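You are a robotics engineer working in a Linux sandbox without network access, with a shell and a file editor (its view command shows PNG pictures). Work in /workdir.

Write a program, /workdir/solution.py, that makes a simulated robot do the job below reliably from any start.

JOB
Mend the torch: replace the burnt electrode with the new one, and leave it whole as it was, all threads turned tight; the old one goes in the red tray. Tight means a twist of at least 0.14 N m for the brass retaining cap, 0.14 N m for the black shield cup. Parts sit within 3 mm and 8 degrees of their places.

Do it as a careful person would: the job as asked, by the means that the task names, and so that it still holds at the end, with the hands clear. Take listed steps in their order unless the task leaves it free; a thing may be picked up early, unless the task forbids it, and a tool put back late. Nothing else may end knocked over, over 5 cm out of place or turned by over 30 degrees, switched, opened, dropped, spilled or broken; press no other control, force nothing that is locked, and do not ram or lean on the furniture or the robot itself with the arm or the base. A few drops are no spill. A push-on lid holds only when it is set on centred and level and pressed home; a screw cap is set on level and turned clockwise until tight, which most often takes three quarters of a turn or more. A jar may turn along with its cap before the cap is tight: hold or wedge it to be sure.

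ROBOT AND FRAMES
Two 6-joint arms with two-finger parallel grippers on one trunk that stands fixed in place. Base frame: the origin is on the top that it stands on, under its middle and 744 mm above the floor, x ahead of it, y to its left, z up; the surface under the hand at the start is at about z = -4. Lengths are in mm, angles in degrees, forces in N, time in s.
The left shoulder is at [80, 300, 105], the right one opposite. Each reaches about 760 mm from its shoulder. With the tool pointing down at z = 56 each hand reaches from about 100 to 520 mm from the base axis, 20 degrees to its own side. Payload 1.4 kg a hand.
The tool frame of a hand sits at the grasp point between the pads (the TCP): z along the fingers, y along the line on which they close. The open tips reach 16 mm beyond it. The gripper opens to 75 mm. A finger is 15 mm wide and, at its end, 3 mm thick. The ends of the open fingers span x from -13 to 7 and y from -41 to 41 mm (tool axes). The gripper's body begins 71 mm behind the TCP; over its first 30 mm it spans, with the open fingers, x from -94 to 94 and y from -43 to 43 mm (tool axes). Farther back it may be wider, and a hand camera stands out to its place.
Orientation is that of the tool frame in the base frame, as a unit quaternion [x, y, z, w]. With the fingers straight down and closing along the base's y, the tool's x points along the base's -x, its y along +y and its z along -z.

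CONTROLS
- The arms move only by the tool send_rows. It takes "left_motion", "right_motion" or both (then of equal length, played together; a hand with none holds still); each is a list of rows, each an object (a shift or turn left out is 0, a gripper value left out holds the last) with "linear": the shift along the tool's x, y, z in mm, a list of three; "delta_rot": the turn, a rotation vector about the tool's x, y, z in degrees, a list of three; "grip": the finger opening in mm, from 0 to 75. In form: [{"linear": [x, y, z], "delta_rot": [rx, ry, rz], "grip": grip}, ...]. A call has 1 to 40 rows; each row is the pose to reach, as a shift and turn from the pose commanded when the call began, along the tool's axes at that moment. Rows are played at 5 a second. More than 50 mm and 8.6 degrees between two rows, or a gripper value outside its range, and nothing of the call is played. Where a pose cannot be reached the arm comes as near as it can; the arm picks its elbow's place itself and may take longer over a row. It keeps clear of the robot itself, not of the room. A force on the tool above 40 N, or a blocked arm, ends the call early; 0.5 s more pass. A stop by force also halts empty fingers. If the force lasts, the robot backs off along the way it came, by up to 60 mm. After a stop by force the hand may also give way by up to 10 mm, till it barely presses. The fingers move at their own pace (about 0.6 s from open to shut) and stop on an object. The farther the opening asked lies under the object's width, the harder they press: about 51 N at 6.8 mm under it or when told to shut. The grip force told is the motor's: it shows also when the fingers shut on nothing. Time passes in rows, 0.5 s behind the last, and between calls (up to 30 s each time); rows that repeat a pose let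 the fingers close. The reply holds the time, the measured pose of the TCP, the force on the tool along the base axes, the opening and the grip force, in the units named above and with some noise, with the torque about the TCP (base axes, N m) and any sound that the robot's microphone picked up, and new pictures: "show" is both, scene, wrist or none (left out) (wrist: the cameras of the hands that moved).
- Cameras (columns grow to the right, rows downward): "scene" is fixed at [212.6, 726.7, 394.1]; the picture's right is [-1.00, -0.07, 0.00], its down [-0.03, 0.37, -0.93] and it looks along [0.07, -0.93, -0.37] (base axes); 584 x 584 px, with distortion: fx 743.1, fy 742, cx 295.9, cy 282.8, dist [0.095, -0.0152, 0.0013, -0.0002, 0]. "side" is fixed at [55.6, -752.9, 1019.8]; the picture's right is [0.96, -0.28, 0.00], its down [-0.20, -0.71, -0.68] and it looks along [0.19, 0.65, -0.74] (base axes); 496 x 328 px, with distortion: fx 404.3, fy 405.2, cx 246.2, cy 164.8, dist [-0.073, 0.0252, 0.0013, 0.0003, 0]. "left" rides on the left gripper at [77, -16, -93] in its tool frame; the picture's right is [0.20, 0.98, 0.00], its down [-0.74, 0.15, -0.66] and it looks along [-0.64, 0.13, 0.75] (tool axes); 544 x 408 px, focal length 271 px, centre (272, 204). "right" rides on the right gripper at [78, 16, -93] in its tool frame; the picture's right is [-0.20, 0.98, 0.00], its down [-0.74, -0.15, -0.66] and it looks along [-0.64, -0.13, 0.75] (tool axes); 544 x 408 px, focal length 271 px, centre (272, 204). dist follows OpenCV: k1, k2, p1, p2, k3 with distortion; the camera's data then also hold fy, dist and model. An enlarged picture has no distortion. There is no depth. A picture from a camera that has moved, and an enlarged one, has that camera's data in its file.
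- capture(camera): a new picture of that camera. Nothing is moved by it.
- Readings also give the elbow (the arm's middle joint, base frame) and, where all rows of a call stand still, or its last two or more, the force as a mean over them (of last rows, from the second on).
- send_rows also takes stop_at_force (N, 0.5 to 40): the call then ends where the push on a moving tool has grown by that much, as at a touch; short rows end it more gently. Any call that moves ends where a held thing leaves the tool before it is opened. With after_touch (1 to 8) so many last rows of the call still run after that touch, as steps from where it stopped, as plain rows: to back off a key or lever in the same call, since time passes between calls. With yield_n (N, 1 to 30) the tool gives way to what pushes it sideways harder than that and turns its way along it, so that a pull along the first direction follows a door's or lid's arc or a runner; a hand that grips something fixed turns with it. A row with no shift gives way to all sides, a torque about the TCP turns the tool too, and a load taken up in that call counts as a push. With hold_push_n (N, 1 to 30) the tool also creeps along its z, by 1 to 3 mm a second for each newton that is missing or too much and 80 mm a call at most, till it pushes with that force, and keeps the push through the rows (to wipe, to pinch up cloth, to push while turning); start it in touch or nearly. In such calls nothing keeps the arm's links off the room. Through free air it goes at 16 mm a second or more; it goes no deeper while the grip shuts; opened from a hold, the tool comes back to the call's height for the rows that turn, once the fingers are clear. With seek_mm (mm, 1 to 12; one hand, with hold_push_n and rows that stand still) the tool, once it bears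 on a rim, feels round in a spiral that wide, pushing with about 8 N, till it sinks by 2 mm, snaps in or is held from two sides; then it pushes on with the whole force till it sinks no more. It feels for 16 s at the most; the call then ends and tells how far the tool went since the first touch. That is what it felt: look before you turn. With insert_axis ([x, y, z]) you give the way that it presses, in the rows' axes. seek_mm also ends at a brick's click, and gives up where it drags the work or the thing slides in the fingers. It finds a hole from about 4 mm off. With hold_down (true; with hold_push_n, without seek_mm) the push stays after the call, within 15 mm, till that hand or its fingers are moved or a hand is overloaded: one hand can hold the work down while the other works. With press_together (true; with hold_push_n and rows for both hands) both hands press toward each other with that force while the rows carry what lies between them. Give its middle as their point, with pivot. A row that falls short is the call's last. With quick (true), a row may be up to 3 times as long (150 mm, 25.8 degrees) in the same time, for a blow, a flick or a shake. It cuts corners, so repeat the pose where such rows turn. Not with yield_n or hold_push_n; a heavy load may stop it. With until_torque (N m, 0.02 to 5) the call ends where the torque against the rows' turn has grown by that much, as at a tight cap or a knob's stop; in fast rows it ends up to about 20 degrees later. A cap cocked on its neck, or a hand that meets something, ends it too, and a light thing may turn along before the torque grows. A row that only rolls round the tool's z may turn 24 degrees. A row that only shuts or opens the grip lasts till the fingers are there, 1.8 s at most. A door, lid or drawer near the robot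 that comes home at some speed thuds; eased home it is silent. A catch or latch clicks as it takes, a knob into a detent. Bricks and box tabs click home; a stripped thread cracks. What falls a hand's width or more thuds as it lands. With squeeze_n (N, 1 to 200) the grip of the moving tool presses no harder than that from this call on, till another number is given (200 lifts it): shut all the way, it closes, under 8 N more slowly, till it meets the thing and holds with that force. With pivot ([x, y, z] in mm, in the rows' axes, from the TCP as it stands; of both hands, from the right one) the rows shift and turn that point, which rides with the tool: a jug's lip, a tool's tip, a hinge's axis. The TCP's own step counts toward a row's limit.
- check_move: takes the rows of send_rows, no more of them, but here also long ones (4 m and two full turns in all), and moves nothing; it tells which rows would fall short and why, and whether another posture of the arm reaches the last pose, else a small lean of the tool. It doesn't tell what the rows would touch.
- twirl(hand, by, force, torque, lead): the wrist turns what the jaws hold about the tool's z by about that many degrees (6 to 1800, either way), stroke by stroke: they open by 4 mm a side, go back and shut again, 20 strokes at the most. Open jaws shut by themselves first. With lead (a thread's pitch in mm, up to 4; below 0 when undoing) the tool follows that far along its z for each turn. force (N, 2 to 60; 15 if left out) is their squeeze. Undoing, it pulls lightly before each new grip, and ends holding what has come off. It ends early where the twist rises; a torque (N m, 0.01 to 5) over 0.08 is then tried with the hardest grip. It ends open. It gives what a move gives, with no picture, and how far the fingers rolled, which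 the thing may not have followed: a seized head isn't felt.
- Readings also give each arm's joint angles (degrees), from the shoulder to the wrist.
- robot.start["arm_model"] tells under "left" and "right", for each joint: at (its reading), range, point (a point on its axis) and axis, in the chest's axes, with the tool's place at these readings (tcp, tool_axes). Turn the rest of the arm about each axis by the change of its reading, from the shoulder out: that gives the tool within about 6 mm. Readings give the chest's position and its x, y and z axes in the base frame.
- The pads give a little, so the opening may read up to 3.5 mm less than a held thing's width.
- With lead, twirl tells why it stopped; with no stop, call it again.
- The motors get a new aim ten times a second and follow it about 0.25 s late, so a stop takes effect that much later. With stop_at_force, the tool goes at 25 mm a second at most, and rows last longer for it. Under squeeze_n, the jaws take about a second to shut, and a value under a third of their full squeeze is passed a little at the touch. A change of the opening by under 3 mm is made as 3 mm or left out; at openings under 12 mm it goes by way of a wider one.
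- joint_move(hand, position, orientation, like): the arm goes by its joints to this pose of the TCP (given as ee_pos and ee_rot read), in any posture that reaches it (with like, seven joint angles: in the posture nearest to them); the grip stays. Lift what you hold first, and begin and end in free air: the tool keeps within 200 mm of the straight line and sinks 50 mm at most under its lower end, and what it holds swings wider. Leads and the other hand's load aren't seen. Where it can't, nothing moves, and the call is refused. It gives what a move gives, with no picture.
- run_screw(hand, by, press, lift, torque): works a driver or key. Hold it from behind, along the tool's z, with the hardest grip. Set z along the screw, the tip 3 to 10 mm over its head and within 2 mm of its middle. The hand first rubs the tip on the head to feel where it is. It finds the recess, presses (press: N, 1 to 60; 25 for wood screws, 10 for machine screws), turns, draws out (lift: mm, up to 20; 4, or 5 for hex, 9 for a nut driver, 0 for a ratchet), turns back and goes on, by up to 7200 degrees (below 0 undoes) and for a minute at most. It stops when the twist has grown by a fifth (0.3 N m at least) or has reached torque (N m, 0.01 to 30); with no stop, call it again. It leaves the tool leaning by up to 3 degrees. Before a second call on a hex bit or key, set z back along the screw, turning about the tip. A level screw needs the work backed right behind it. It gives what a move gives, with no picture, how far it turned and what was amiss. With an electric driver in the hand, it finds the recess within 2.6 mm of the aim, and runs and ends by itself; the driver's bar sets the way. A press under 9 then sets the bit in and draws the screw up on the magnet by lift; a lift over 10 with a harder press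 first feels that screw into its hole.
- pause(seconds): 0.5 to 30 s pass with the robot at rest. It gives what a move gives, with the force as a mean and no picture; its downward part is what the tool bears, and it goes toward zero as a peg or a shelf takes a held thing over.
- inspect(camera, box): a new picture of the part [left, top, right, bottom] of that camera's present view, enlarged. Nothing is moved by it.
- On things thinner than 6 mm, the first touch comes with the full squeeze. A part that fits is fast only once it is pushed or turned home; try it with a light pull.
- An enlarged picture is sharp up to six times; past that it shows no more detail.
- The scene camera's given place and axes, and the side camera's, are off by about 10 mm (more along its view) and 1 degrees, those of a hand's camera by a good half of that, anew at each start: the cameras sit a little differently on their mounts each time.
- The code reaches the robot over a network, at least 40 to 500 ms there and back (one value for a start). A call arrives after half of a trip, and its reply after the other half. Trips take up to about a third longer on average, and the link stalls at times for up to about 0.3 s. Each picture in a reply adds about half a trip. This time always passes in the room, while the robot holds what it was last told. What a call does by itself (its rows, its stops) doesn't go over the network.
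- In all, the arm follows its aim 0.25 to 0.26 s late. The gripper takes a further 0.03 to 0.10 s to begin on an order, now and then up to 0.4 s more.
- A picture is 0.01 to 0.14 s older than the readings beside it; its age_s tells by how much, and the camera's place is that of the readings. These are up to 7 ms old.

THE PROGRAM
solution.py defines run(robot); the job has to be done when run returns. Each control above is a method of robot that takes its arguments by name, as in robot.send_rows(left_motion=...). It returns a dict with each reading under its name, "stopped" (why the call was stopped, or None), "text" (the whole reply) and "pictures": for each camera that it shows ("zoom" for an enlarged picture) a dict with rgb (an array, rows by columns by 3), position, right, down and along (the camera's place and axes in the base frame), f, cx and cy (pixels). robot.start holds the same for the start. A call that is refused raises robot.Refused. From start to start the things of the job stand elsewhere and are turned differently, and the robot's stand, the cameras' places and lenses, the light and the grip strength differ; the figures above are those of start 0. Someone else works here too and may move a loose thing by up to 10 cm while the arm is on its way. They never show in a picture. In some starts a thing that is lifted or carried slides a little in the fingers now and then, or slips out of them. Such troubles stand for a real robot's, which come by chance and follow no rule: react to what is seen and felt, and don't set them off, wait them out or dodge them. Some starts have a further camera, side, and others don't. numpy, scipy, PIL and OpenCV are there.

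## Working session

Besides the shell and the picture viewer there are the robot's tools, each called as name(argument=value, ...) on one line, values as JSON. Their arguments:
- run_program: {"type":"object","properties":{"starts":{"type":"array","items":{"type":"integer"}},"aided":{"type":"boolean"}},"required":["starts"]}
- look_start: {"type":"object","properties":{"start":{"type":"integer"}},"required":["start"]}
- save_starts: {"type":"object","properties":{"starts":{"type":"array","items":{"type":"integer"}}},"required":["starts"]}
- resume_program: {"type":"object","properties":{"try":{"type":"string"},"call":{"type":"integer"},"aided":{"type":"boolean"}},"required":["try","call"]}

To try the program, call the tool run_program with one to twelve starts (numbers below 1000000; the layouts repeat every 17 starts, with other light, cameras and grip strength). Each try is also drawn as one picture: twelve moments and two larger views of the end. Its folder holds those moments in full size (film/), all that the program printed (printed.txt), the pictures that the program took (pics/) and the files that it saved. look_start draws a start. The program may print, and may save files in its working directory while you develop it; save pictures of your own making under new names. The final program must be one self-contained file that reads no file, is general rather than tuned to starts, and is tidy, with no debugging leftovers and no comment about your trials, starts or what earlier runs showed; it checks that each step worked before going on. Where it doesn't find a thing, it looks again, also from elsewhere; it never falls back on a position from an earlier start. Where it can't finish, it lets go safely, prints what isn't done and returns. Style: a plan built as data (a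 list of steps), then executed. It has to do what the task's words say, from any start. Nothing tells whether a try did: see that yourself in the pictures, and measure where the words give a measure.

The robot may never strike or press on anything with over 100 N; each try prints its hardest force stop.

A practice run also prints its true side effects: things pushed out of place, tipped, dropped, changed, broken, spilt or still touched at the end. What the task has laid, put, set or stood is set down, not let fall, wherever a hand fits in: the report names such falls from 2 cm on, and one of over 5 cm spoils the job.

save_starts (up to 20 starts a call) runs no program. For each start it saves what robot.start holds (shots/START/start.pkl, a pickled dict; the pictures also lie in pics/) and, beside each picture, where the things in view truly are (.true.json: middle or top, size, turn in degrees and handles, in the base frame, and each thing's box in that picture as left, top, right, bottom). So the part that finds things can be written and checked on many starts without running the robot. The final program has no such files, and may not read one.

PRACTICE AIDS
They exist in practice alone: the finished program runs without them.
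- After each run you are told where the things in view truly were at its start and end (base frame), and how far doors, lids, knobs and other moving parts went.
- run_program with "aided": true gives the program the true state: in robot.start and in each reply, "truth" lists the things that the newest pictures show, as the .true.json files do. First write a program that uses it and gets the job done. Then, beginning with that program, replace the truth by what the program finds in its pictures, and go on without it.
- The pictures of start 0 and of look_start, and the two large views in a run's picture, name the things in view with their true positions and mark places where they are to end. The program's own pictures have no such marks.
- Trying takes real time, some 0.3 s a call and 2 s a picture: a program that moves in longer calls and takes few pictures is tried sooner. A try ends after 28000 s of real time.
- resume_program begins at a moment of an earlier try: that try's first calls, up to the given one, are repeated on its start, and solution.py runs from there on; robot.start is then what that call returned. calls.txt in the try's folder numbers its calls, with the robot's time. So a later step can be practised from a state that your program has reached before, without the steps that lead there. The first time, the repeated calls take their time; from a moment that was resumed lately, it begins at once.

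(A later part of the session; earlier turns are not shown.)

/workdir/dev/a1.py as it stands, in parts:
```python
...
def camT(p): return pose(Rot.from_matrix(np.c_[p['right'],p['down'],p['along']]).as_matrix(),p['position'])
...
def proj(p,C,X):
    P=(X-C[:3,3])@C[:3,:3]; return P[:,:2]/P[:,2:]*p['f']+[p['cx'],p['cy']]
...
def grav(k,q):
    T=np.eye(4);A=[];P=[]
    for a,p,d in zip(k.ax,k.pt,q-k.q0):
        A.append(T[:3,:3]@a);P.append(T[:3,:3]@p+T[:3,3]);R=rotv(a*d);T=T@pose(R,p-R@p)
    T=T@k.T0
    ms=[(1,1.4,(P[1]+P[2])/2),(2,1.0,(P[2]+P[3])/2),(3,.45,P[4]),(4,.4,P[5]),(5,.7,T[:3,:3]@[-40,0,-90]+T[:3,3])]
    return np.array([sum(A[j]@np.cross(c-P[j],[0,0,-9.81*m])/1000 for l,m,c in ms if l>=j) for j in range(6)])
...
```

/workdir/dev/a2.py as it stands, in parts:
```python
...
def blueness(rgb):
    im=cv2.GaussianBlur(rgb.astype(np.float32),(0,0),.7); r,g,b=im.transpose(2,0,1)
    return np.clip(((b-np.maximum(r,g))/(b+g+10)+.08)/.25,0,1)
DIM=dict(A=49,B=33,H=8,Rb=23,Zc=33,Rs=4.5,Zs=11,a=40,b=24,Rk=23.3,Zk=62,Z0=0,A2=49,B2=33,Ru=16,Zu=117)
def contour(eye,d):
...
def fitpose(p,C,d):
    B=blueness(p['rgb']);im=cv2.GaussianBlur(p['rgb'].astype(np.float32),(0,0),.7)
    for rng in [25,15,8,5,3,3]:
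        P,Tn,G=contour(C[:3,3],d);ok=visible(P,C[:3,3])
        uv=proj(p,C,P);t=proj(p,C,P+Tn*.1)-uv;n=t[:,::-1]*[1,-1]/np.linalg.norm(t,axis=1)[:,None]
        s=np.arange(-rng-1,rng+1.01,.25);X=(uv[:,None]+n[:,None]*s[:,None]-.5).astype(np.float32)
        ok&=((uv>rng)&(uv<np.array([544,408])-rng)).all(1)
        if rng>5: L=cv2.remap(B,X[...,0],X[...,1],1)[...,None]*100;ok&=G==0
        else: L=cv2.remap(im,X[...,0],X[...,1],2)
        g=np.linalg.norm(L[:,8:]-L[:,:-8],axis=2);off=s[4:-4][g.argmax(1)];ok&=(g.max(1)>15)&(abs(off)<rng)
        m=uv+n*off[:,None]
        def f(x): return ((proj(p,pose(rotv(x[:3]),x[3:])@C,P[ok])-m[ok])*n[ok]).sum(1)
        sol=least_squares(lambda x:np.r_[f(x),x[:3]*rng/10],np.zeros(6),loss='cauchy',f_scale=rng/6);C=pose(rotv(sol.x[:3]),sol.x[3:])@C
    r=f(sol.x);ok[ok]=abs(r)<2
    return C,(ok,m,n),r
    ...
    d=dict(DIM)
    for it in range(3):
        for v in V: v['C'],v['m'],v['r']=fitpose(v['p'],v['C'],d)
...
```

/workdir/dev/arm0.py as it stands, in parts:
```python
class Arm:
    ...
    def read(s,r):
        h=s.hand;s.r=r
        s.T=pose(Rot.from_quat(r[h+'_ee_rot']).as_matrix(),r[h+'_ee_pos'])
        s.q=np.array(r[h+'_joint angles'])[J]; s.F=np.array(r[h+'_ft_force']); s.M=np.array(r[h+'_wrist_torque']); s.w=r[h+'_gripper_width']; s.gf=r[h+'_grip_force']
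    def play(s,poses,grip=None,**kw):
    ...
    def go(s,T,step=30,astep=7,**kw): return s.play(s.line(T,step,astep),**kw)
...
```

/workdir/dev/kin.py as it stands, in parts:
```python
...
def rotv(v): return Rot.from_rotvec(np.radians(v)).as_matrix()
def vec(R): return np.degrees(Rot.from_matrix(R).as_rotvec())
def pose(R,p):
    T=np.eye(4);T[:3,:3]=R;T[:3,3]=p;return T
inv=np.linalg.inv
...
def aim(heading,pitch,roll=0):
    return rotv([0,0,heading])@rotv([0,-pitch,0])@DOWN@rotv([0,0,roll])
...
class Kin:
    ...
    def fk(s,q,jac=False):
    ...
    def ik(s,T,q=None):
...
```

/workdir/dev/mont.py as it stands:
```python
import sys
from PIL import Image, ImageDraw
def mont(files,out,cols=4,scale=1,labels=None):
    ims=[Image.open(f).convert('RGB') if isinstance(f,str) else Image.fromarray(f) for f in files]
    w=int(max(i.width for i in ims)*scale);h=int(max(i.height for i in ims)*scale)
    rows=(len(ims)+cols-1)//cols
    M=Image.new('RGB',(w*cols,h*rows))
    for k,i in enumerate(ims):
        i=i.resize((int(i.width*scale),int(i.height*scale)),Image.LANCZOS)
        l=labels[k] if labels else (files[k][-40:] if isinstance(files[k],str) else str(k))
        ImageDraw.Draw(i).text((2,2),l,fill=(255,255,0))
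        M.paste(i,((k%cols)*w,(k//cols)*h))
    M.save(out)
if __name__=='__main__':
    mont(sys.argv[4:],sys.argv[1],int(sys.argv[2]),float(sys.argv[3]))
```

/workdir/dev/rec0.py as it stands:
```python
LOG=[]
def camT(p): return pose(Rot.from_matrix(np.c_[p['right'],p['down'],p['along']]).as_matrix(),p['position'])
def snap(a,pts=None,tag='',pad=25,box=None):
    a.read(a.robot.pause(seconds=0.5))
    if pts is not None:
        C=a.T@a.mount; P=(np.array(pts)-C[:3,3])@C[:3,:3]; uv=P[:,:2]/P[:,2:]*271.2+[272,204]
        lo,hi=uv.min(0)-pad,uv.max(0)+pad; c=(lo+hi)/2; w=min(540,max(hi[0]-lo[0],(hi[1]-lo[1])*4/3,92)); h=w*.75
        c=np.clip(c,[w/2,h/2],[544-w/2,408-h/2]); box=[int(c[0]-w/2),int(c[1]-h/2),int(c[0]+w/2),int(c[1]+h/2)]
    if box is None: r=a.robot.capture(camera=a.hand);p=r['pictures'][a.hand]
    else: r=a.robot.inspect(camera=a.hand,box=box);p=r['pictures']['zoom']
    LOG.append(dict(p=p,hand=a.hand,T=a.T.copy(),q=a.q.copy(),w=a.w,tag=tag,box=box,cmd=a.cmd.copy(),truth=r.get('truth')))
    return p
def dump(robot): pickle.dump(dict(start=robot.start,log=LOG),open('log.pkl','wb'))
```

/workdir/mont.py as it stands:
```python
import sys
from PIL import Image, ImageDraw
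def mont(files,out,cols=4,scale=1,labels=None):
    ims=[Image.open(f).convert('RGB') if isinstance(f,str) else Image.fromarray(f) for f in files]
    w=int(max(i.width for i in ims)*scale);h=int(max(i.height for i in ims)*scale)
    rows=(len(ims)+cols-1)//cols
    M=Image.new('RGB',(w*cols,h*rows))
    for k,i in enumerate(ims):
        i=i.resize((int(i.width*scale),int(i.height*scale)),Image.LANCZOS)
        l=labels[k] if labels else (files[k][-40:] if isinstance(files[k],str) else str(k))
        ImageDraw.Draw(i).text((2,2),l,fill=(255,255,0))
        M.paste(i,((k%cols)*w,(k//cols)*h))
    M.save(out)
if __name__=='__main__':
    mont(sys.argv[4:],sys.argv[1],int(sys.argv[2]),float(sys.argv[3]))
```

View /workdir/v/a.png

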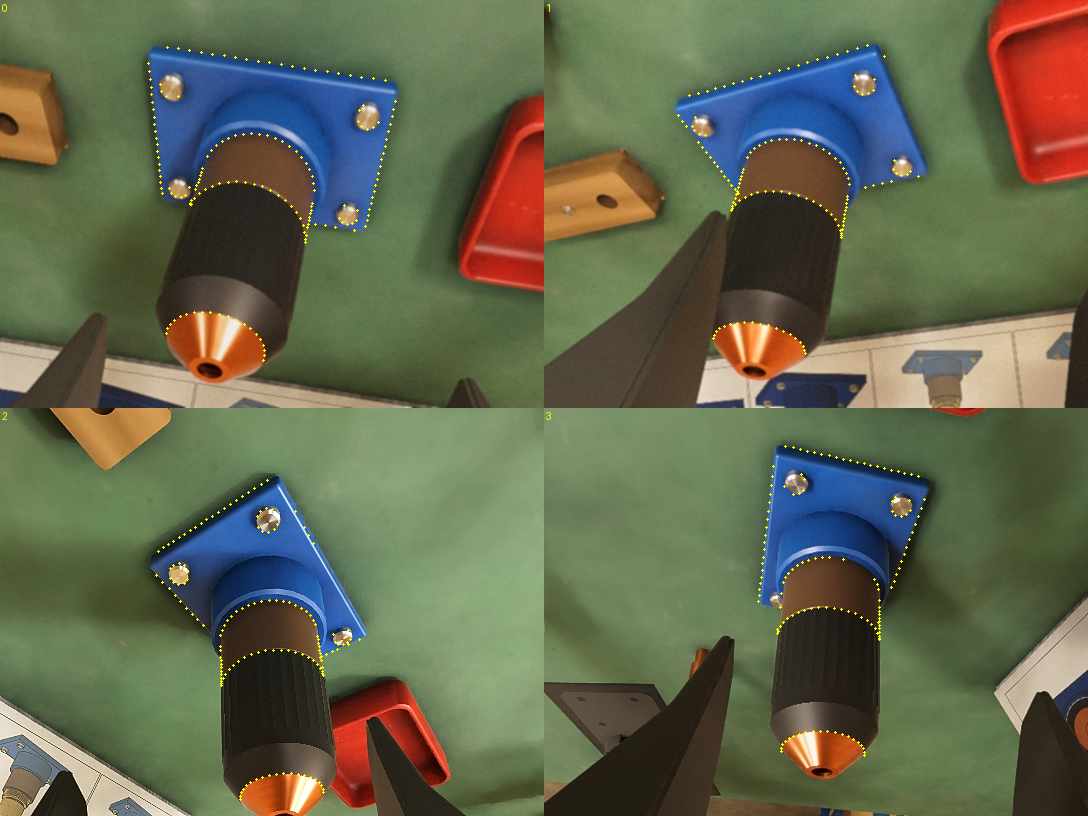

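```bash
cd /workdir; python3 - <<'E'
s=open('dev/a2.py').read()
s=s.replace("return np.clip(((b-np.maximum(r,g))/(b+g+10)+.08)/.25,0,1)","return np.clip(((b-np.maximum(r,g))/(b+g+10)+.04)/.14,0,1)")
s=s.replace("else: L=cv2.remap(im,X[...,0],X[...,1],2)","else:\n            L=cv2.remap(im,X[...,0],X[...,1],2);L[G==0]=(cv2.remap(B,X[...,0],X[...,1],1)[...,None]*100)[G==0]")
s=s.replace("g=np.linalg.norm(L[:,8:]-L[:,:-8],axis=2);","g=ni.gaussian_filter1d(np.linalg.norm(L[:,8:]-L[:,:-8],axis=2),2,axis=1);")
s=s.replace("DIM=dict(A=49,B=33,H=8,Rb=23,Zc=33,Rs=4.5,Zs=11,a=40,b=24,Rk=23.3,Zk=62,Z0=0,A2=49,B2=33,Ru=16,Zu=117)","DIM=dict(A=50,B=35,H=8,Rb=23,Zc=32,Rs=4.5,Zs=11,a=40,b=24,Rk=23.3,Zk=62,Z0=0,A2=50,B2=35,Ru=17,Zu=118)")
s=s.replace("for it in range(3)","for it in range(6)").replace("[25,15,8,5,3,3]","[25,15,8,5,4,4]")
open('dev/a2.py','w').write(s)
E
python3 dev/a2.py runs/004_start10 runs/004_start3 | tail -4 && python3 dev/a3.py | grep -v '^ *\['
```

```text
74 88 0.2704698306091482
{'A': 49.57, 'B': 34.95, 'H': 8.0, 'Rb': 23.32, 'Zc': 32.3, 'Rs': 4.27, 'Zs': 12.1, 'a': 40.0, 'b': 24.07, 'Rk': 23.49, 'Zk': 61.83, 'Z0': 1.06, 'A2': 49.55, 'B2': 34.27, 'Ru': 17.07, 'Zu': 119.16}
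75 88 0.2709401725155002
{'A': 49.58, 'B': 34.97, 'H': 8.0, 'Rb': 23.33, 'Zc': 32.34, 'Rs': 4.27, 'Zs': 12.12, 'a': 40.0, 'b': 24.07, 'Rk': 23.48, 'Zk': 61.87, 'Z0': 1.1, 'A2': 49.55, 'B2': 34.25, 'Ru': 17.07, 'Zu': 119.2}
runs/004_start10 left 16 0 rms [0.18 0.16 0.19 0.8  0.48 1.09] o [ 0.15 -0.12  0.28 -0.49] 
   dq [ 0.96  0.04  0.96 -0.77  1.59 -0.95] mount [-0.2   0.11  0.21] [-1.37 -1.45  2.18] flex [0. 0. 0. 0. 0. 0.]
runs/004_start10 left 16 1 rms [0.16 0.16 0.19 0.71 0.35 1.03] o [-0.13  0.37  0.02 -0.45] 
   dq [ 0.98 -0.47  0.86 -0.47  1.58 -0.9 ] mount [-0.26  0.11  0.21] [-1.1  -1.46  4.88] flex [-0.    0.07 -0.06  0.59  0.84  0.18]
runs/004_start10 right 19 0 rms [0.21 0.1  0.17 0.7  0.62 0.71] o [-0.6  -0.62  0.09 -2.02] 
   dq [-2.41  0.03  1.56  1.66 -0.51  5.21] mount [-0.67 -0.11 -0.08] [ 3.81  6.34 -4.83] flex [0. 0. 0. 0. 0. 0.]
runs/004_start10 right 19 1 rms [0.23 0.1  0.17 0.66 0.59 0.68] o [-0.48 -0.43  0.09 -2.02] 
   dq [-2.42  0.24  2.48  1.61 -0.53  5.19] mount [-0.68 -0.13 -0.09] [ 3.94  6.35 -4.34] flex [ 0.   -0.03 -0.2   0.32 -0.24 -0.15]
runs/004_start3 left 19 0 rms [0.19 0.11 0.14 0.59 0.77 0.63] o [ 0.26 -0.73  0.43  0.33] 
   dq [-0.84 -0.36  1.52 -0.11 -0.67  2.18] mount [-1.04  0.09  0.14] [  4.7   -4.94 -10.67] flex [0. 0. 0. 0. 0. 0.]
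runs/004_start3 left 19 1 rms [0.18 0.09 0.14 0.62 0.58 0.55] o [-0.06  0.03  0.21  0.27] 
   dq [-0.84 -0.8   4.25 -0.57 -0.65  2.13] mount [-1.03  0.07  0.11] [  4.77  -4.7  -10.58] flex [-0.    0.04 -0.45  0.7   0.06 -0.14]
runs/004_start3 right 21 0 rms [0.22 0.18 0.22 0.95 0.89 0.79] o [-0.06  0.15  0.48 -1.1 ] 
   dq [-0.94  0.24  1.2   0.46 -1.13 -1.1 ] mount [-0.09 -0.38 -0.39] [ 2.36  0.21 -3.6 ] flex [0. 0. 0. 0. 0. 0.]
runs/004_start3 right 21 1 rms [0.21 0.18 0.22 0.83 0.79 0.74] o [-0.48 -0.37  0.04 -1.14] 
   dq [-0.94 -0.07  2.51  0.44 -1.12 -1.07] mount [-0.09 -0.39 -0.39] [ 2.61  0.19 -1.9 ] flex [-0.    0.04 -0.27  0.64  0.07  0.74]
```

```bash
cd /workdir; cat > dev/a3.py <<'E'
import sys;sys.path.insert(0,'dev')
from a1 import *
V=pickle.load(open('dev/poses.pkl','rb'))
for run in sorted({v['run'] for v in V}):
    L=pickle.load(open(run+'/log.pkl','rb'))['log']
    for h in ['left','right']:
        vs=[v for v in V if v['run']==run and v['e']['hand']==h];st=vs[0]['st'];O=vs[0]['O']
        k=Kin(st['arm_model'][h],np.array(st['chest position']))
        Ms=[inv(v['e']['T'])@camT(v['p']) for v in vs];M=pose(Rot.from_matrix([m[:3,:3] for m in Ms]).mean().as_matrix(),np.mean([m[:3,3] for m in Ms],0))
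        print('mount scatter',np.std([m[:3,3] for m in Ms],0),np.std([vec(m[:3,:3]@M[:3,:3].T) for m in Ms],0))
        for v in vs:
            v['q']=k.ik(camT(v['p'])@inv(M),v['e']['q'])[0];v['g']=grav(k,v['q'])
            i=[i for i,e in enumerate(L) if (e['q']==v['e']['q']).all()][0];v['d']=np.clip(L[i]['q']-L[i-1]['q'],-1,1)*(L[i-1]['hand']==h)
        def res(x,mode,full=False):
            out=[]
            for v in vs:
                C=k.fk(v['q']+x[4:10]+x[16:22]*v['g']+(mode&1)*x[22:28]*v['d']+(mode>>1&1)*x[28:34]*np.tanh(v['g']*50))@M@pose(rotv(x[10:13]),x[13:16])
                W=C@inv(v['C']);Oo=pose(rotv([0,0,x[3]])@O[:3,:3],O[:3,3]+x[:3])
                out.append(np.r_[vec(W[:3,:3]@Oo[:3,:3].T)@C[:3,:3],((W-Oo)@[0,0,50,1])[:3]@C[:3,:3]])
            if full: return np.array(out)
            return np.r_[np.ravel(np.array(out)*[2,2,3,1,1,.5]),x[:4]/.3*.3,x[4:10]*.1,x[10:13]*.5,x[13:16]*.06,x[16:]*.3]
        for mode in (0,1,2,3):
            s=least_squares(res,np.zeros(34),args=(mode,),loss='soft_l1',f_scale=.3);x=s.x;r=res(x,mode,True)
            print(run[-3:],h,len(vs),mode,'rms',r.std(0),'flex',x[16:22],'dir',x[22:28],'gs',x[28:34])
E
python3 dev/a3.py
```

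```text
mount scatter [0.13 0.13 0.15] [0.05 0.05 0.05]
t10 left 16 0 rms [0.27 0.13 0.18 0.34 0.65 1.11] flex [-0.    0.05 -0.    0.5   1.16  0.04] dir [0. 0. 0. 0. 0. 0.] gs [0. 0. 0. 0. 0. 0.]
t10 left 16 1 rms [0.26 0.14 0.16 0.32 0.67 1.08] flex [-0.    0.05 -0.01  0.41  1.2   0.05] dir [-0.12 -0.03 -0.01 -0.03 -0.06 -0.06] gs [0. 0. 0. 0. 0. 0.]
t10 left 16 2 rms [0.27 0.13 0.18 0.36 0.63 1.12] flex [0.   0.06 0.01 0.5  1.04 0.01] dir [-0. -0. -0.  0.  0. -0.] gs [ 0.   -0.04  0.06 -0.06  0.03  0.43]
t10 left 16 3 rms [0.24 0.14 0.16 0.36 0.64 1.08] flex [-0.    0.06 -0.01  0.41  0.75  0.01] dir [-0.13 -0.02 -0.02 -0.04 -0.05 -0.07] gs [ 0.   -0.03  0.08 -0.07  0.11  0.47]
mount scatter [0.16 0.2  0.19] [0.07 0.05 0.05]
t10 right 19 0 rms [0.26 0.19 0.09 0.76 0.36 0.75] flex [-0.   -0.07 -0.25  0.28 -0.14 -0.04] dir [0. 0. 0. 0. 0. 0.] gs [0. 0. 0. 0. 0. 0.]
t10 right 19 1 rms [0.24 0.19 0.08 0.47 0.3  0.77] flex [-0.   -0.04 -0.28  0.25  0.03 -0.07] dir [-0.12 -0.1  -0.02 -0.    0.02 -0.06] gs [0. 0. 0. 0. 0. 0.]
t10 right 19 2 rms [0.26 0.19 0.09 0.76 0.36 0.75] flex [ 0.   -0.07 -0.25  0.26  0.14 -0.01] dir [-0. -0.  0. -0. -0. -0.] gs [ 0.    0.06  0.22  0.14 -0.04 -0.38]
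t10 right 19 3 rms [0.23 0.18 0.06 0.44 0.29 0.77] flex [-0.   -0.03 -0.27  0.19  0.87 -0.01] dir [-0.13 -0.11 -0.02  0.    0.02 -0.07] gs [ 0.    0.04  0.24  0.12 -0.11 -0.69]
mount scatter [0.22 0.17 0.13] [0.05 0.06 0.04]
rt3 left 19 0 rms [0.21 0.13 0.11 0.48 0.3  0.82] flex [ 0.    0.06 -0.34  0.75  0.28 -0.06] dir [0. 0. 0. 0. 0. 0.] gs [0. 0. 0. 0. 0. 0.]
rt3 left 19 1 rms [0.21 0.14 0.1  0.47 0.27 0.73] flex [ 0.    0.02 -0.42  0.73  0.18 -0.06] dir [-0.07  0.   -0.03 -0.01 -0.02 -0.02] gs [0. 0. 0. 0. 0. 0.]
rt3 left 19 2 rms [0.21 0.14 0.1  0.48 0.3  0.83] flex [ 0.    0.06 -0.35  0.79  0.2  -0.01] dir [ 0. -0. -0.  0. -0. -0.] gs [-0.   -0.08  0.25 -0.04  0.03 -0.29]
rt3 left 19 3 rms [0.21 0.15 0.09 0.47 0.27 0.74] flex [ 0.    0.02 -0.43  0.76  0.13 -0.01] dir [-0.08  0.01 -0.03 -0.01 -0.02 -0.03] gs [ 0.   -0.05  0.27 -0.05  0.02 -0.35]
mount scatter [0.17 0.17 0.14] [0.07 0.05 0.05]
rt3 right 21 0 rms [0.29 0.22 0.17 0.5  0.61 1.03] flex [-0.    0.02 -0.28  0.79  0.37  0.1 ] dir [0. 0. 0. 0. 0. 0.] gs [0. 0. 0. 0. 0. 0.]
rt3 right 21 1 rms [0.25 0.22 0.11 0.5  0.4  0.92] flex [ 0.   -0.02 -0.09  0.25  0.4   0.09] dir [-0.18  0.07 -0.04 -0.11 -0.08 -0.08] gs [0. 0. 0. 0. 0. 0.]
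rt3 right 21 2 rms [0.3  0.19 0.17 0.48 0.62 1.02] flex [-0.    0.02 -0.27  0.76  0.16  0.02] dir [-0. -0. -0.  0. -0.  0.] gs [-0.    0.01  0.18  0.07  0.01  0.88]
rt3 right 21 3 rms [0.25 0.2  0.11 0.5  0.41 0.92] flex [-0.   -0.02 -0.08  0.22  0.23  0.01] dir [-0.17  0.08 -0.04 -0.11 -0.07 -0.07] gs [-0.    0.03  0.14  0.05  0.    0.73]
```

```bash
cd /workdir; python3 - <<'E'
s=open('dev/a3.py').read()
a=s.index("        def res(")
s=s[:a]+'''        def res(x,mode,full=False):
            out=[]
            for v in vs:
                C=k.fk(v['q']+x[4:10]+x[16:22]*v['g']+x[22:28]*v['d'])@M@pose(rotv(x[10:13]),x[13:16])
                Cv=v['C'].copy();Cv[:3,3]*=1+x[30]/100*(mode>=1)
                W=C@inv(Cv);Oo=pose(rotv([x[28]*(mode>=2),x[29]*(mode>=2),x[3]])@O[:3,:3],O[:3,3]+x[:3])
                out.append(np.r_[vec(W[:3,:3]@Oo[:3,:3].T)@C[:3,:3],((W-Oo)@[0,0,50,1])[:3]@C[:3,:3]])
            if full: return np.array(out)
            return np.r_[np.ravel(np.array(out)*[2,2,3,1,1,.5]),x[:4]*[.03,.03,.03,1],x[4:10]*.1,x[10:13]*.5,x[13:16]*.06,x[16:]*.3]
        for mode in (0,1,2):
            s=least_squares(res,np.zeros(34),args=(mode,),loss='soft_l1',f_scale=.3);x=s.x;r=res(x,mode,True)
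            print(run[-3:],h,len(vs),mode,'%.1f'%s.cost,'rms',r.std(0),'o',x[:4],'dq',x[4:10],'tilt,scale',x[28:31],'\\n     mount',x[10:16],'flex',x[16:22])
'''
s=s.replace("        print('mount scatter'","        #")
open('dev/a4.py','w').write(s)
E
python3 dev/a4.py
```

```text
t10 left 16 0 5.9 rms [0.23 0.14 0.16 0.35 0.74 1.08] o [ 2.5   4.17  4.75 -0.02] dq [ 0.35 -0.62  0.71  0.05  1.58 -1.09] tilt,scale [0. 0. 0.] 
     mount [-0.29  0.05  0.14 -0.89 -0.84  1.7 ] flex [ 0.    0.07 -0.08  0.32  1.21  0.05]
t10 left 16 1 5.9 rms [0.23 0.14 0.16 0.35 0.74 1.08] o [ 2.72  3.86  4.3  -0.02] dq [ 0.35 -0.54  0.81 -0.05  1.58 -1.1 ] tilt,scale [0.   0.   0.17] 
     mount [-0.27  0.05  0.14 -0.89 -0.63  1.28] flex [-0.    0.06 -0.09  0.31  1.13  0.05]
t10 left 16 2 2.4 rms [0.12 0.08 0.07 0.28 0.26 0.67] o [-2.34  1.85  1.97  0.01] dq [ 0.2  -0.25  0.66 -0.05  0.78 -1.03] tilt,scale [-0.29  1.22 -0.02] 
     mount [-0.08 -0.2  -0.08 -0.84 -0.32  1.93] flex [-0.    0.07 -0.06  0.37  1.29  0.01]
t10 right 19 0 4.6 rms [0.22 0.15 0.11 0.29 0.27 0.73] o [-13.32   2.07  12.44  -0.04] dq [-0.35 -0.59  1.95  3.39 -0.52  5.28] tilt,scale [0. 0. 0.] 
     mount [ -0.71  -0.08  -0.08   5.26   2.5  -10.78] flex [-0.    0.04 -0.3   0.03  0.55 -0.08]
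t10 right 19 1 4.6 rms [0.22 0.15 0.11 0.3  0.27 0.72] o [-13.36   1.82  12.54  -0.04] dq [-0.36 -0.66  1.94  3.4  -0.52  5.28] tilt,scale [ 0.    0.   -0.16] 
     mount [ -0.71  -0.07  -0.08   5.21   2.41 -10.41] flex [-0.    0.04 -0.3   0.04  0.57 -0.08]
t10 right 19 2 3.5 rms [0.17 0.13 0.07 0.27 0.2  0.7 ] o [-16.32   0.44   5.63  -0.04] dq [-0.4   0.28  1.35  3.65 -0.77  5.28] tilt,scale [-0.8   1.05 -0.24] 
     mount [-0.58  0.02  0.    5.    1.58 -8.64] flex [-0.    0.06 -0.23  0.2   1.82 -0.04]
rt3 left 19 0 4.1 rms [0.18 0.15 0.1  0.35 0.25 0.73] o [-1.28 -1.36  9.96  0.  ] dq [-0.61  0.07  0.68  1.22 -0.67  2.06] tilt,scale [0. 0. 0.] 
     mount [ -0.98   0.07   0.1   -3.79   5.19 -14.06] flex [-0.   -0.01 -0.18  0.23 -0.6  -0.04]
rt3 left 19 1 4.1 rms [0.18 0.15 0.1  0.34 0.26 0.75] o [-1.48 -0.5  11.48  0.  ] dq [-0.64 -0.09  0.43  1.45 -0.66  2.03] tilt,scale [ 0.    0.   -0.37] 
     mount [ -0.99   0.06   0.09  -3.73   5.13 -13.4 ] flex [-0.    0.   -0.16  0.23 -0.53 -0.04]
rt3 left 19 2 3.6 rms [0.16 0.14 0.07 0.37 0.2  0.72] o [-3.29  0.59  6.71  0.01] dq [-0.73 -0.12  0.85  1.27 -0.88  2.03] tilt,scale [ 0.31  0.53 -0.45] 
     mount [ -0.95  -0.01   0.02  -3.54   4.55 -12.52] flex [-0.    0.04 -0.16  0.27  0.14 -0.03]
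rt3 right 21 0 6.9 rms [0.24 0.21 0.13 0.45 0.36 0.98] o [-4.98 -0.4   5.74 -0.01] dq [-0.14 -0.12  1.66  1.5  -1.16 -1.43] tilt,scale [0. 0. 0.] 
     mount [-0.15 -0.36 -0.34 -1.24  0.88 -5.11] flex [ 0.    0.01 -0.23  0.16  0.29  0.1 ]
rt3 right 21 1 6.8 rms [0.23 0.21 0.13 0.44 0.36 0.97] o [-5.18 -0.82  6.2  -0.01] dq [-0.15 -0.22  1.52  1.56 -1.15 -1.45] tilt,scale [ 0.    0.   -0.38] 
     mount [-0.17 -0.35 -0.33 -1.27  0.6  -4.28] flex [-0.    0.02 -0.2   0.19  0.4   0.1 ]
rt3 right 21 2 4.2 rms [0.18 0.15 0.07 0.31 0.2  0.89] o [-11.46  -1.28   0.57  -0.02] dq [-0.13  0.41  1.17  1.91 -1.73 -1.29] tilt,scale [-0.58  1.56 -0.51] 
     mount [ 0.03 -0.14 -0.13 -1.54  0.33 -3.13] flex [ 0.    0.1  -0.17  0.45  1.41  0.13]
```

```bash
cd /workdir; cat > dev/a5.py <<'E'
import sys;sys.path.insert(0,'dev')
from a1 import *
from mont import mont
def apexes(p,M,w):
    im=cv2.GaussianBlur(p['rgb'].astype(np.float32),(0,0),.6); r,g,b=im.transpose(2,0,1)
    m=(g<r*1.03)&(r<g*1.35)&(im.max(2)<125)&(b>g*.62)
    m=ni.binary_opening(m);l,n=ni.label(m);out=[]
    for sg in (-1,1):
        u,u2=proj(p,M,np.array([[0,sg*(w/2+1),16],[0,sg*(w/2+5),-14]]))
        d=(u-u2)/np.linalg.norm(u-u2)
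        big=np.isin(l,[i for i in np.unique(l[-1]) if i])
        y,x=np.nonzero(big);P=np.c_[x,y]+.5;P=P[np.linalg.norm(P-u,axis=1)<p['f']*.13]
        if len(P)==0: return None
        s=P@d;a=P[s>s.max()-p['f']/135*1.0].mean(0);a+=d*(s.max()+.3-a@d)
        if np.linalg.norm(a-u)>p['f']*.12: return None
        out.append(a)
    return np.array(out)
if __name__=='__main__':
  for run in ['runs/004_start10','runs/004_start3']:
    L=pickle.load(open(run+'/log.pkl','rb'))['log']
    for h in ['left','right']:
        es=[e for e in L if e['tag']=='fing' and e['hand']==h and e['w']>10]
        M=inv(es[0]['T'])@camT(es[0]['p']);ob=[(e,apexes(e['p'],M,e['w'])) for e in es];ob=[o for o in ob if o[1] is not None]
        def f(x): return np.r_[np.ravel([proj(e['p'],pose(rotv(x[3:])@M[:3,:3],M[:3,3]),np.array([[0,-e['w']/2-1.3,0],[0,e['w']/2+1.3,0]])+x[:3])-a for e,a in ob]),x[3:]]
        s=least_squares(f,[0,0,16,0,0,0]);print(run,h,len(ob),s.x,s.fun[:-3])
  R=[]
  for s in range(17):
    st=pickle.load(open(f'shots/{s}/start.pkl','rb'))
    for h in ['left','right']:
        p=st['pictures'][h];M=inv(pose(Rot.from_quat(st[h+'_ee_rot']).as_matrix(),st[h+'_ee_pos']))@camT(p);a=apexes(p,M,75)
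        if a is None: print(s,h,M[:3,3]);continue
        x=least_squares(lambda x:np.ravel(proj(p,M,np.array([[0,-38.8,0],[0,38.8,0]])+x)-a),[0,0,16]);print(s,h,M[:3,3],x.x,'%.1f'%x.cost)
        if x.cost<4:R.append(x.x)
  print(np.median(R,0),np.std(R,0),len(R))
E
python3 dev/a5.py
```

```text
runs/004_start10 left 3 [ 5.74 -0.08 14.91  0.72  0.   -0.2 ] [ 0.16 -1.2  -0.71 -1.46  0.18 -0.86 -0.22 -0.89 -0.39  1.07  0.59  0.91]
runs/004_start10 right 3 [ 1.77 -6.11 20.21  0.16  0.    0.26] [-0.19 -1.14  0.   -0.88 -0.26 -0.54 -0.5  -0.61  0.16  0.67  0.4   0.72]
runs/004_start3 left 3 [ 1.38  3.61 27.16  0.23 -0.   -0.03] [ 0.23 -0.65 -0.39 -2.13  0.22 -0.75 -0.07 -0.62 -0.38  0.63  0.33  1.14]
runs/004_start3 right 3 [ 1.66  0.08 18.77  0.41 -0.    0.17] [-0.34 -0.16 -0.29 -1.65 -0.67  0.66  0.01 -0.56  0.72 -0.9  -0.09  1.4 ]
0 left [ 77.26 -16.17 -92.76] [-2.24  5.39 23.58] 1.1
0 right [ 76.62  16.35 -93.32]
1 left [ 77.21 -16.17 -92.99] [ 0.92  0.24 21.41] 0.3
1 right [ 76.42  16.09 -93.4 ] [6.25 1.95 7.42] 0.7
2 left [ 76.99 -16.22 -93.55]
2 right [ 76.18  16.34 -93.36] [-0.49 -3.78 25.98] 0.0
3 left [ 77.26 -16.42 -93.24]
3 right [ 76.36  16.31 -93.61]
4 left [ 77.06 -16.02 -93.45] [ 3.71  2.33 24.07] 0.0
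4 right [ 76.67  16.62 -93.3 ] [ 8.07  6.71 -0.14] 0.2
5 left [ 77.31 -16.23 -93.16] [ 7.46 -0.79 10.64] 0.0
5 right [ 76.36  16.13 -93.37] [ 2.64 -6.96  7.31] 3.4
6 left [ 77.15 -16.22 -93.09] [ 2.95 -5.02 23.25] 0.8
6 right [ 76.6   16.04 -93.3 ]
7 left [ 77.33 -16.19 -92.98]
7 right [ 76.46  16.17 -93.54] [-2.75 -4.02 15.33] 3.5
8 left [ 77.59 -16.57 -92.98]
8 right [ 76.49  16.12 -93.18]
9 left [ 77.1  -16.14 -93.34]
9 right [ 76.29  16.27 -93.74] [ 6.71 -3.4  14.72] 2.1
10 left [ 77.65 -16.33 -93.02] [ 5.69  1.21 14.71] 0.4
10 right [ 76.33  16.39 -93.25] [ 3.43 -4.7  18.87] 10.4
11 left [ 77.36 -16.32 -93.55] [12.11  0.66  6.56] 35.1
11 right [ 76.25  16.23 -93.12] [ 2.84 -6.39  6.17] 0.6
12 left [ 74.53 -15.73 -90.27]
12 right [ 76.06  16.32 -92.64] [-5.95 -2.16 26.99] 0.0
13 left [ 77.45 -16.22 -93.29]
13 right [ 76.27  16.23 -93.43] [8.8  2.09 6.76] 1.3
14 left [ 77.06 -16.23 -93.08] [11.86 -2.09  3.88] 0.2
14 right [ 76.53  16.32 -93.44] [ 2.57 -0.42 11.31] 0.0
15 left [ 77.16 -16.47 -93.36]
15 right [ 76.72  16.42 -93.18]
16 left [ 76.96 -16.02 -93.24]
16 right [ 76.89  16.47 -92.91] [12.19  4.96 12.55] 0.6
[ 3.33 -0.6  13.63] [4.8  3.9  8.07] 18
```

```bash
cd /workdir; cat > dev/x0.py <<'E'
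DQ={'right':np.array([-2.41,0.03,1.56,1.66,-0.51,5.21]),'left':np.array([0.96,0.04,0.96,-0.77,1.59,-0.95])}
O=np.array([242.4,-10.6,-7.9])
def setup(robot):
    global A
    A={}
    for h in ['left','right']:
        if 'arm_model' not in robot.start: robot.start['arm_model']=AM
        a=A[h]=Arm(robot,h)
        a.mount=pose(rotv({'left':[-34.37,-27.92,74.75],'right':[-29.55,-36.3,96.83]}[h]),{'left':[77.25-1,-16.2,-93.2+1],'right':[76.5+3,16.3+6,-93.3-4]}[h])
        d=O[:2]-a.kin.pt[0][:2];a.hd=np.degrees(np.arctan2(d[1],d[0]));a.u=np.r_[d/np.linalg.norm(d),0]
    return A['left'],A['right']
def motor(a,T):
    q,m=a.kin.ik(T,a.q);q=q-DQ[a.hand]
    if m<0 or q[3]>87.5: print('LIMIT',q)
    return a.kin.fk(q)
def true(a): return a.kin.fk(a.q+DQ[a.hand])
def at(a,p,pitch=0,roll=0,dh=0): return motor(a,pose(aim(a.hd+dh,pitch,roll),O+p))
def rep(a,tag=''):
    T=true(a);print(tag,'t',a.r['clock'],'p',T[:3,3]-O,'rot',vec(T[:3,:3]@aim(a.hd,0).T),'F',a.F,'M',a.M,'w',a.w,a.gf,[l for l in a.r['text'].split('\n') if not l.startswith(('left_','right_','chest','clock'))])
def box(z0,z1,r=30,c=(0,0)): return O+np.array([[c[0]+x,c[1]+y,z] for x,y in((r,0),(-r,0),(0,r),(0,-r)) for z in(z0,z1)])
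def run(robot):
    try: main(robot,*setup(robot))
    finally: dump(robot)
E
python3 -c "
import pickle;print('AM=',pickle.load(open('shots/10/start.pkl','rb'))['arm_model'])" >> dev/x0.py
cat > dev/e3.py <<'E'
def main(robot,l,r):
    l.go(pose(aim(0,15),[280,l.T[1,3],190]))
    l.go(at(l,-l.u*130+[0,0,110],45))
    r.go(pose(aim(0,15),[280,r.T[1,3],190]))
    r.go(at(r,[0,0,160],5))
    snap(l,box(120,230),'finger')
    r.go(at(r,[0,0,97]),step=15);rep(r,'over')
    snap(l,box(60,150),'open');snap(r,box(0,130),'open')
    r.play([r.cmd],grip=0,squeeze_n=15);rep(r,'shut')
    for i in range(4):
        r.read(robot.twirl(hand='right',by=-270,force=25,lead=-2));rep(r,'twirl');print(r.r.get('truth'))
        snap(l,box(55,140),'tw')
        print([t for t in LOG[-1]['truth'] if 'cup' in t['name']])
E
cat > mk.sh <<'E'
cat dev/kin.py dev/arm0.py dev/rec0.py dev/x0.py $1 > solution.py
E
cat > dev/show.py <<'E'
import sys,pickle,glob
from mont import mont
run=sorted(glob.glob('runs/'+sys.argv[1]+'*'))[-1]
L=pickle.load(open(run+'/log.pkl','rb'))['log']
ids=[int(x) for x in sys.argv[4:]] or range(len(L))
mont([L[i]['p']['rgb'][::-1,::-1] for i in ids],'v/a.png',int(sys.argv[2]),float(sys.argv[3]),[f"{i} {L[i]['tag']}" for i in ids])
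E
sh mk.sh dev/e3.py
```

```text
(no output)
```

run_program(starts=[10], aided=true)

```text
start 10: the program ran to its end; ended at 202 s after 24 calls; force stops 0; side effects: none; picture: runs/005_start10/film.png
truly, at the start (base frame, mm): new electrode middle [160.0, -95.0, 12.0], turned -61.0 degrees; black shield cup middle [243.0, -10.0, 88.0], turned -86.0 degrees; red tray top [234.0, 139.0, -4.0], turned -86.0 degrees; blue inlet guide middle [277.0, 325.0, 10.0], turned -176.0 degrees; brass outlet guide middle [217.0, 326.0, 10.0], turned 4.0 degrees; red tray middle [234.0, 139.0, 4.0], turned -86.0 degrees; feed drive leaflet middle [482.0, 546.0, 125.0], turned -86.0 degrees; torch leaflet middle [516.0, -31.0, 125.0], turned -86.0 degrees; yellow axle cap middle [125.0, 353.0, 0.0], turned 94.0 degrees; black roll knob middle [112.0, 547.0, 4.0], turned 94.0 degrees
truly, at the end (base frame, mm): new electrode middle [160.0, -95.0, 12.0], turned -61.0 degrees; black shield cup middle [243.0, -10.0, 92.0], turned 134.0 degrees; red tray top [234.0, 139.0, -4.0], turned -86.0 degrees; red tray middle [234.0, 139.0, 4.0], turned -86.0 degrees; brass outlet guide middle [217.0, 326.0, 10.0], turned 4.0 degrees; torch leaflet middle [516.0, -31.0, 125.0], turned -86.0 degrees; blue inlet guide middle [277.0, 325.0, 10.0], turned -176.0 degrees; yellow axle cap middle [125.0, 353.0, 0.0], turned 94.0 degrees
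tilt': 0, 'foot_top_z': [-8.0, 32.0]}, {'name': 'black shield cup', 'centre': [243.0, -10.0, 92.0], 'size': [48.0, 48.0, 68.0], 'yaw': 13.0, 'tilt': 0, 'foot_top_z': [58.0, 126.0]}, {'name': 'red tray', 'top': [234.0, 139.0, -4.0], 'size': [100.0, 70.0], 'yaw': -86.0}, {'name': 'red tray', 'centre': [234.0, 139.0, 4.0], 'size': [110.0, 80.0, 24.0], 'yaw': -86.0, 'tilt': 0, 'foot_top_z': [-8.0, 16.0]}, {'name': 'brass outlet guide', 'centre': [217.0, 326.0, 10.0], 'size': [15.0, 15.0, 60.0], 'yaw': 4.0, 'tilt': 90, 'foot_top_z': [3.0, 18.0]}, {'name': 'torch leaflet', 'centre': [516.0, -31.0, 125.0], 'size': [420.0, 193.0, 265.0], 'yaw': -86.0, 'tilt': 0, 'foot_top_z': [-8.0, 258.0]}, {'name': 'blue inlet guide', 'centre': [277.0, 325.0, 10.0], 'size': [15.0, 15.0, 60.0], 'yaw': -176.0, 'tilt': 90, 'foot_top_z': [3.0, 18.0]}, {'name': 'yellow axle cap', 'centre': [125.0, 353.0, 0.0], 'size': [18.0, 18.0, 16.0], 'yaw': 94.0, 'tilt': 0, 'foot_top_z': [-8.0, 8.0]}]
[{'name': 'black shield cup', 'centre': [243.0, -10.0, 92.0], 'size': [48.0, 48.0, 68.0], 'yaw': 13.0, 'tilt': 0, 'foot_top_z': [58.0, 126.0]}]
twirl t 199.8 p [  1.09  -2.52 108.98] rot [ 3.57 -2.15 94.21] F [-1.3 -0.7 -0.6] M [ 0.   -0.01 -0.02] w 74.8 0.1 ['fingers rolled: -121.0', 'strokes: 3']
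[{'name': 'new electrode', 'centre': [160.0, -95.0, 12.0], 'size': [13.0, 13.0, 40.0], 'yaw': -61.0, 'tilt': 0, 'foot_top_z': [-8.0, 32.0]}, {'name': 'black shield cup', 'centre': [243.0, -10.0, 92.0], 'size': [48.0, 48.0, 68.0], 'yaw': 134.0, 'tilt': 0, 'foot_top_z': [58.0, 126.0]}, {'name': 'red tray', 'top': [234.0, 139.0, -4.0], 'size': [100.0, 70.0], 'yaw': -86.0}, {'name': 'red tray', 'centre': [234.0, 139.0, 4.0], 'size': [110.0, 80.0, 24.0], 'yaw': -86.0, 'tilt': 0, 'foot_top_z': [-8.0, 16.0]}, {'name': 'brass outlet guide', 'centre': [217.0, 326.0, 10.0], 'size': [15.0, 15.0, 60.0], 'yaw': 4.0, 'tilt': 90, 'foot_top_z': [3.0, 18.0]}, {'name': 'torch leaflet', 'centre': [516.0, -31.0, 125.0], 'size': [420.0, 193.0, 265.0], 'yaw': -86.0, 'tilt': 0, 'foot_top_z': [-8.0, 258.0]}, {'name': 'blue inlet guide', 'centre': [277.0, 325.0, 10.0], 'size': [15.0, 15.0, 60.0], 'yaw': -176.0, 'tilt': 90, 'foot_top_z': [3.0, 18.0]}, {'name': 'yellow axle cap', 'centre': [125.0, 353.0, 0.0], 'size': [18.0, 18.0, 16.0], 'yaw': 94.0, 'tilt': 0, 'foot_top_z': [-8.0, 8.0]}]
[{'name': 'black shield cup', 'centre': [243.0, -10.0, 92.0], 'size': [48.0, 48.0, 68.0], 'yaw': 134.0, 'tilt': 0, 'foot_top_z': [58.0, 126.0]}]
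```

```bash
cd /workdir; grep -v 'new electrode' runs/005_start10/printed.txt | cut -c1-260; python3 dev/show.py 005 3 0.9 0 1 2 3 4 6
```

```text
over t 13.1 p [-1.88 -0.52 98.21] rot [ 0.12 -0.07  0.09] F [0.6 1.1 0.8] M [-0.04  0.    0.  ] w 75.0 0.0 ["right joints allow a turn about the tool's z of: [130.0, -110.0]"]
shut t 19.7 p [-0.36 -1.   97.57] rot [-0.04 -0.32  0.09] F [ 0.4  0.7 -0.3] M [-0.06 -0.05  0.05] w 47.2 12.1 ["right joints allow a turn about the tool's z of: [130.0, -110.0]"]
twirl t 61.7 p [ -0.86  -2.1  101.85] rot [ 0.87 -0.81 92.69] F [0.3 1.4 0.5] M [ 0.01  0.02 -0.04] w 71.0 0.1 ['fingers rolled: -270.0', 'strokes: 4']
[{'name': 'black shield cup', 'centre': [243.0, -10.0, 90.0], 'size': [48.0, 48.0, 68.0], 'yaw': -174.0, 'tilt': 0, 'foot_top_z': [56.0, 124.0]}]
twirl t 99.7 p [ -1.83  -0.78 103.94] rot [ 1.81 -0.59  3.09] F [0.2 1.3 0.2] M [-0.03  0.01  0.04] w 70.6 0.1 ['fingers rolled: -270.0', 'strokes: 3']
[{'name': 'black shield cup', 'centre': [243.0, -10.0, 91.0], 'size': [48.0, 48.0, 68.0], 'yaw': 99.0, 'tilt': 0, 'foot_top_z': [57.0, 125.0]}]
twirl t 126.9 p [ -1.62  -1.88 105.93] rot [ 3.02 -2.85 93.6 ] F [-0.8 -0.1  0.2] M [0.   0.02 0.01] w 70.9 0.2 ['fingers rolled: -270.0', 'strokes: 3']
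[{'name': 'black shield cup', 'centre': [243.0, -10.0, 92.0], 'size': [48.0, 48.0, 68.0], 'yaw': 13.0, 'tilt': 0, 'foot_top_z': [58.0, 126.0]}]
twirl t 199.8 p [  1.09  -2.52 108.98] rot [ 3.57 -2.15 94.21] F [-1.3 -0.7 -0.6] M [ 0.   -0.01 -0.02] w 74.8 0.1 ['fingers rolled: -121.0', 'strokes: 3']
[{'name': 'black shield cup', 'centre': [243.0, -10.0, 92.0], 'size': [48.0, 48.0, 68.0], 'yaw': 134.0, 'tilt': 0, 'foot_top_z': [58.0, 126.0]}]
```

View /workdir/v/a.png

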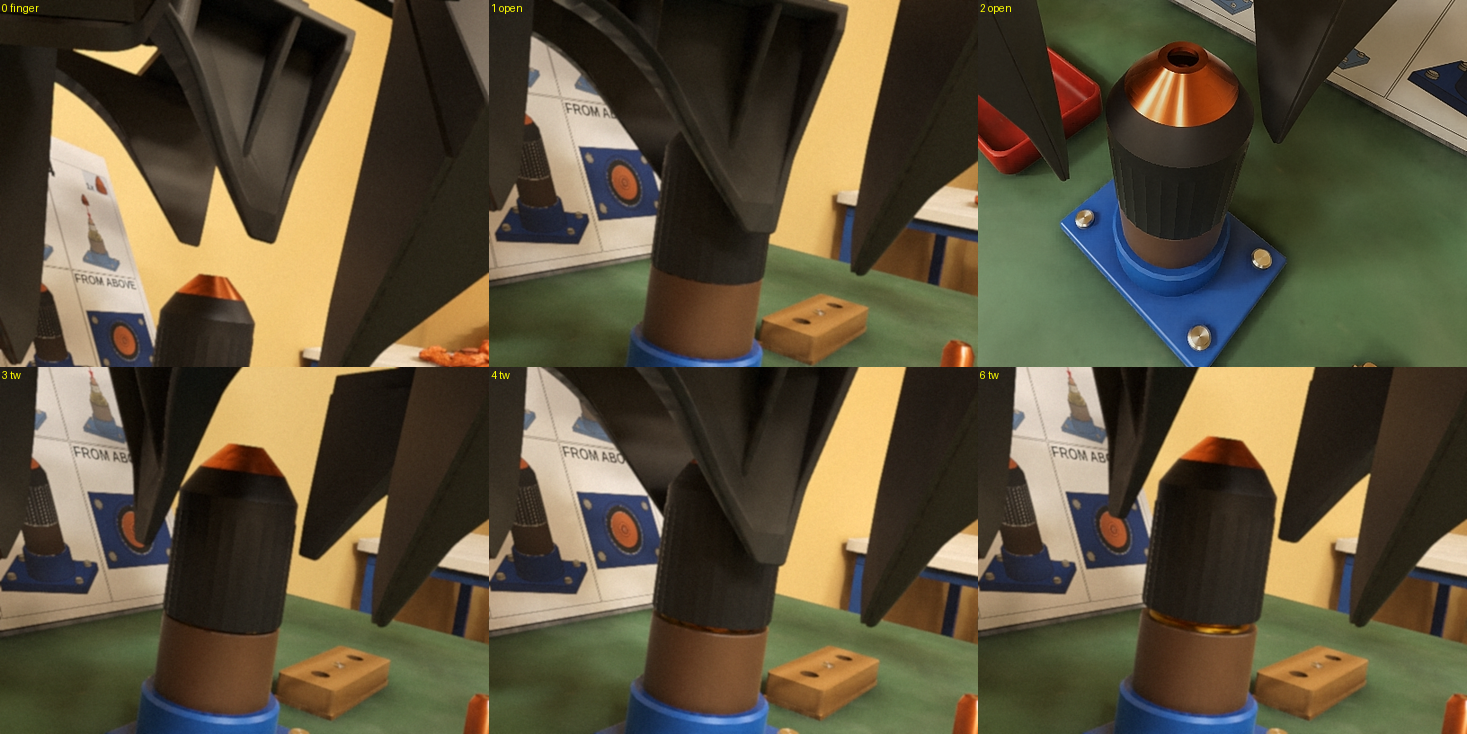

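```bash
cd /workdir; cat >> dev/x0.py <<'E'
def tru(a,key):
    print('   TRUE',[(t['name'],list(np.round(np.array(t['centre'])-O).astype(int).tolist()),t['size'],t['yaw'],t['tilt']) for t in (a.r.get('truth') or []) if any(k in t['name'] for k in key.split()) and 'centre' in t])
def stroke(r,z,r0,r1,dz=0,c=(0,0),**kw):
    n=int(np.ceil(abs(r1-r0)/8))
    r.play([at(r,[c[0],c[1],z+dz*k/n],0,r0+(r1-r0)*k/n) for k in range(1,n+1)],**kw)
def unscrew(r,z,wopen,key,n=8):
    roll=0
    for i in range(n):
        stroke(r,z,roll,100);r.play([r.cmd],grip=0,squeeze_n=30);rep(r,'shut')
        stroke(r,z,100,-100,.8);z+=.8;roll=-100;rep(r,'turned');tru(r,key)
        r.go(at(r,[0,0,z+7],0,roll),step=3);rep(r,'pull');tru(r,key)
        free=true(r)[2,3]-O[2]>z+4.5
        r.go(at(r,[0,0,z],0,roll),step=3)
        r.play([r.cmd],grip=wopen)
        if free:break
    stroke(r,z,roll,0)
    return z
E
cat > dev/e3.py <<'E'
def main(robot,l,r):
    l.go(pose(aim(0,15),[280,l.T[1,3],190]))
    l.go(at(l,-l.u*130+[0,0,110],45))
    r.go(pose(aim(0,15),[280,r.T[1,3],190]))
    r.go(at(r,[0,0,160],5))
    r.go(at(r,[0,0,95]),step=15);rep(r,'over')
    z=unscrew(r,95,66,'cup')
    r.go(at(r,[0,0,z],20));r.play([r.cmd],grip=0,squeeze_n=30);rep(r,'shut');tru(r,'cup')
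    snap(l,box(55,140),'regrip')
    for d in [10,30,55,80]:
        r.go(at(r,[0,0,z+d],20),step=5);rep(r,'lift');tru(r,'cup')
    snap(l,box(55,220),'lifted');snap(r,box(0,200),'lifted')
    P=np.array([-50,-130,0])
    r.go(at(r,P+[0,0,z+80],20));r.go(at(r,P+[0,0,45],20));rep(r,'low');tru(r,'cup')
    r.go(at(r,P+[0,0,30],20),step=3);rep(r,'down');tru(r,'cup')
    r.play([r.cmd],grip=75);tru(r,'cup');snap(r,box(0,70,30,P),'parked')
    r.go(at(r,P+[0,0,170],20));r.go(at(r,[0,0,165],20))
    snap(l,box(55,130,22),'cap',pad=5);snap(r,box(50,130),'cap',pad=5);r.read(robot.pause(seconds=.5));tru(r,'cup retain nozzle ring elec')
    print(r.cmd.tolist(),l.cmd.tolist())
E
sh mk.sh dev/e3.py
```

```text
(no output)
```

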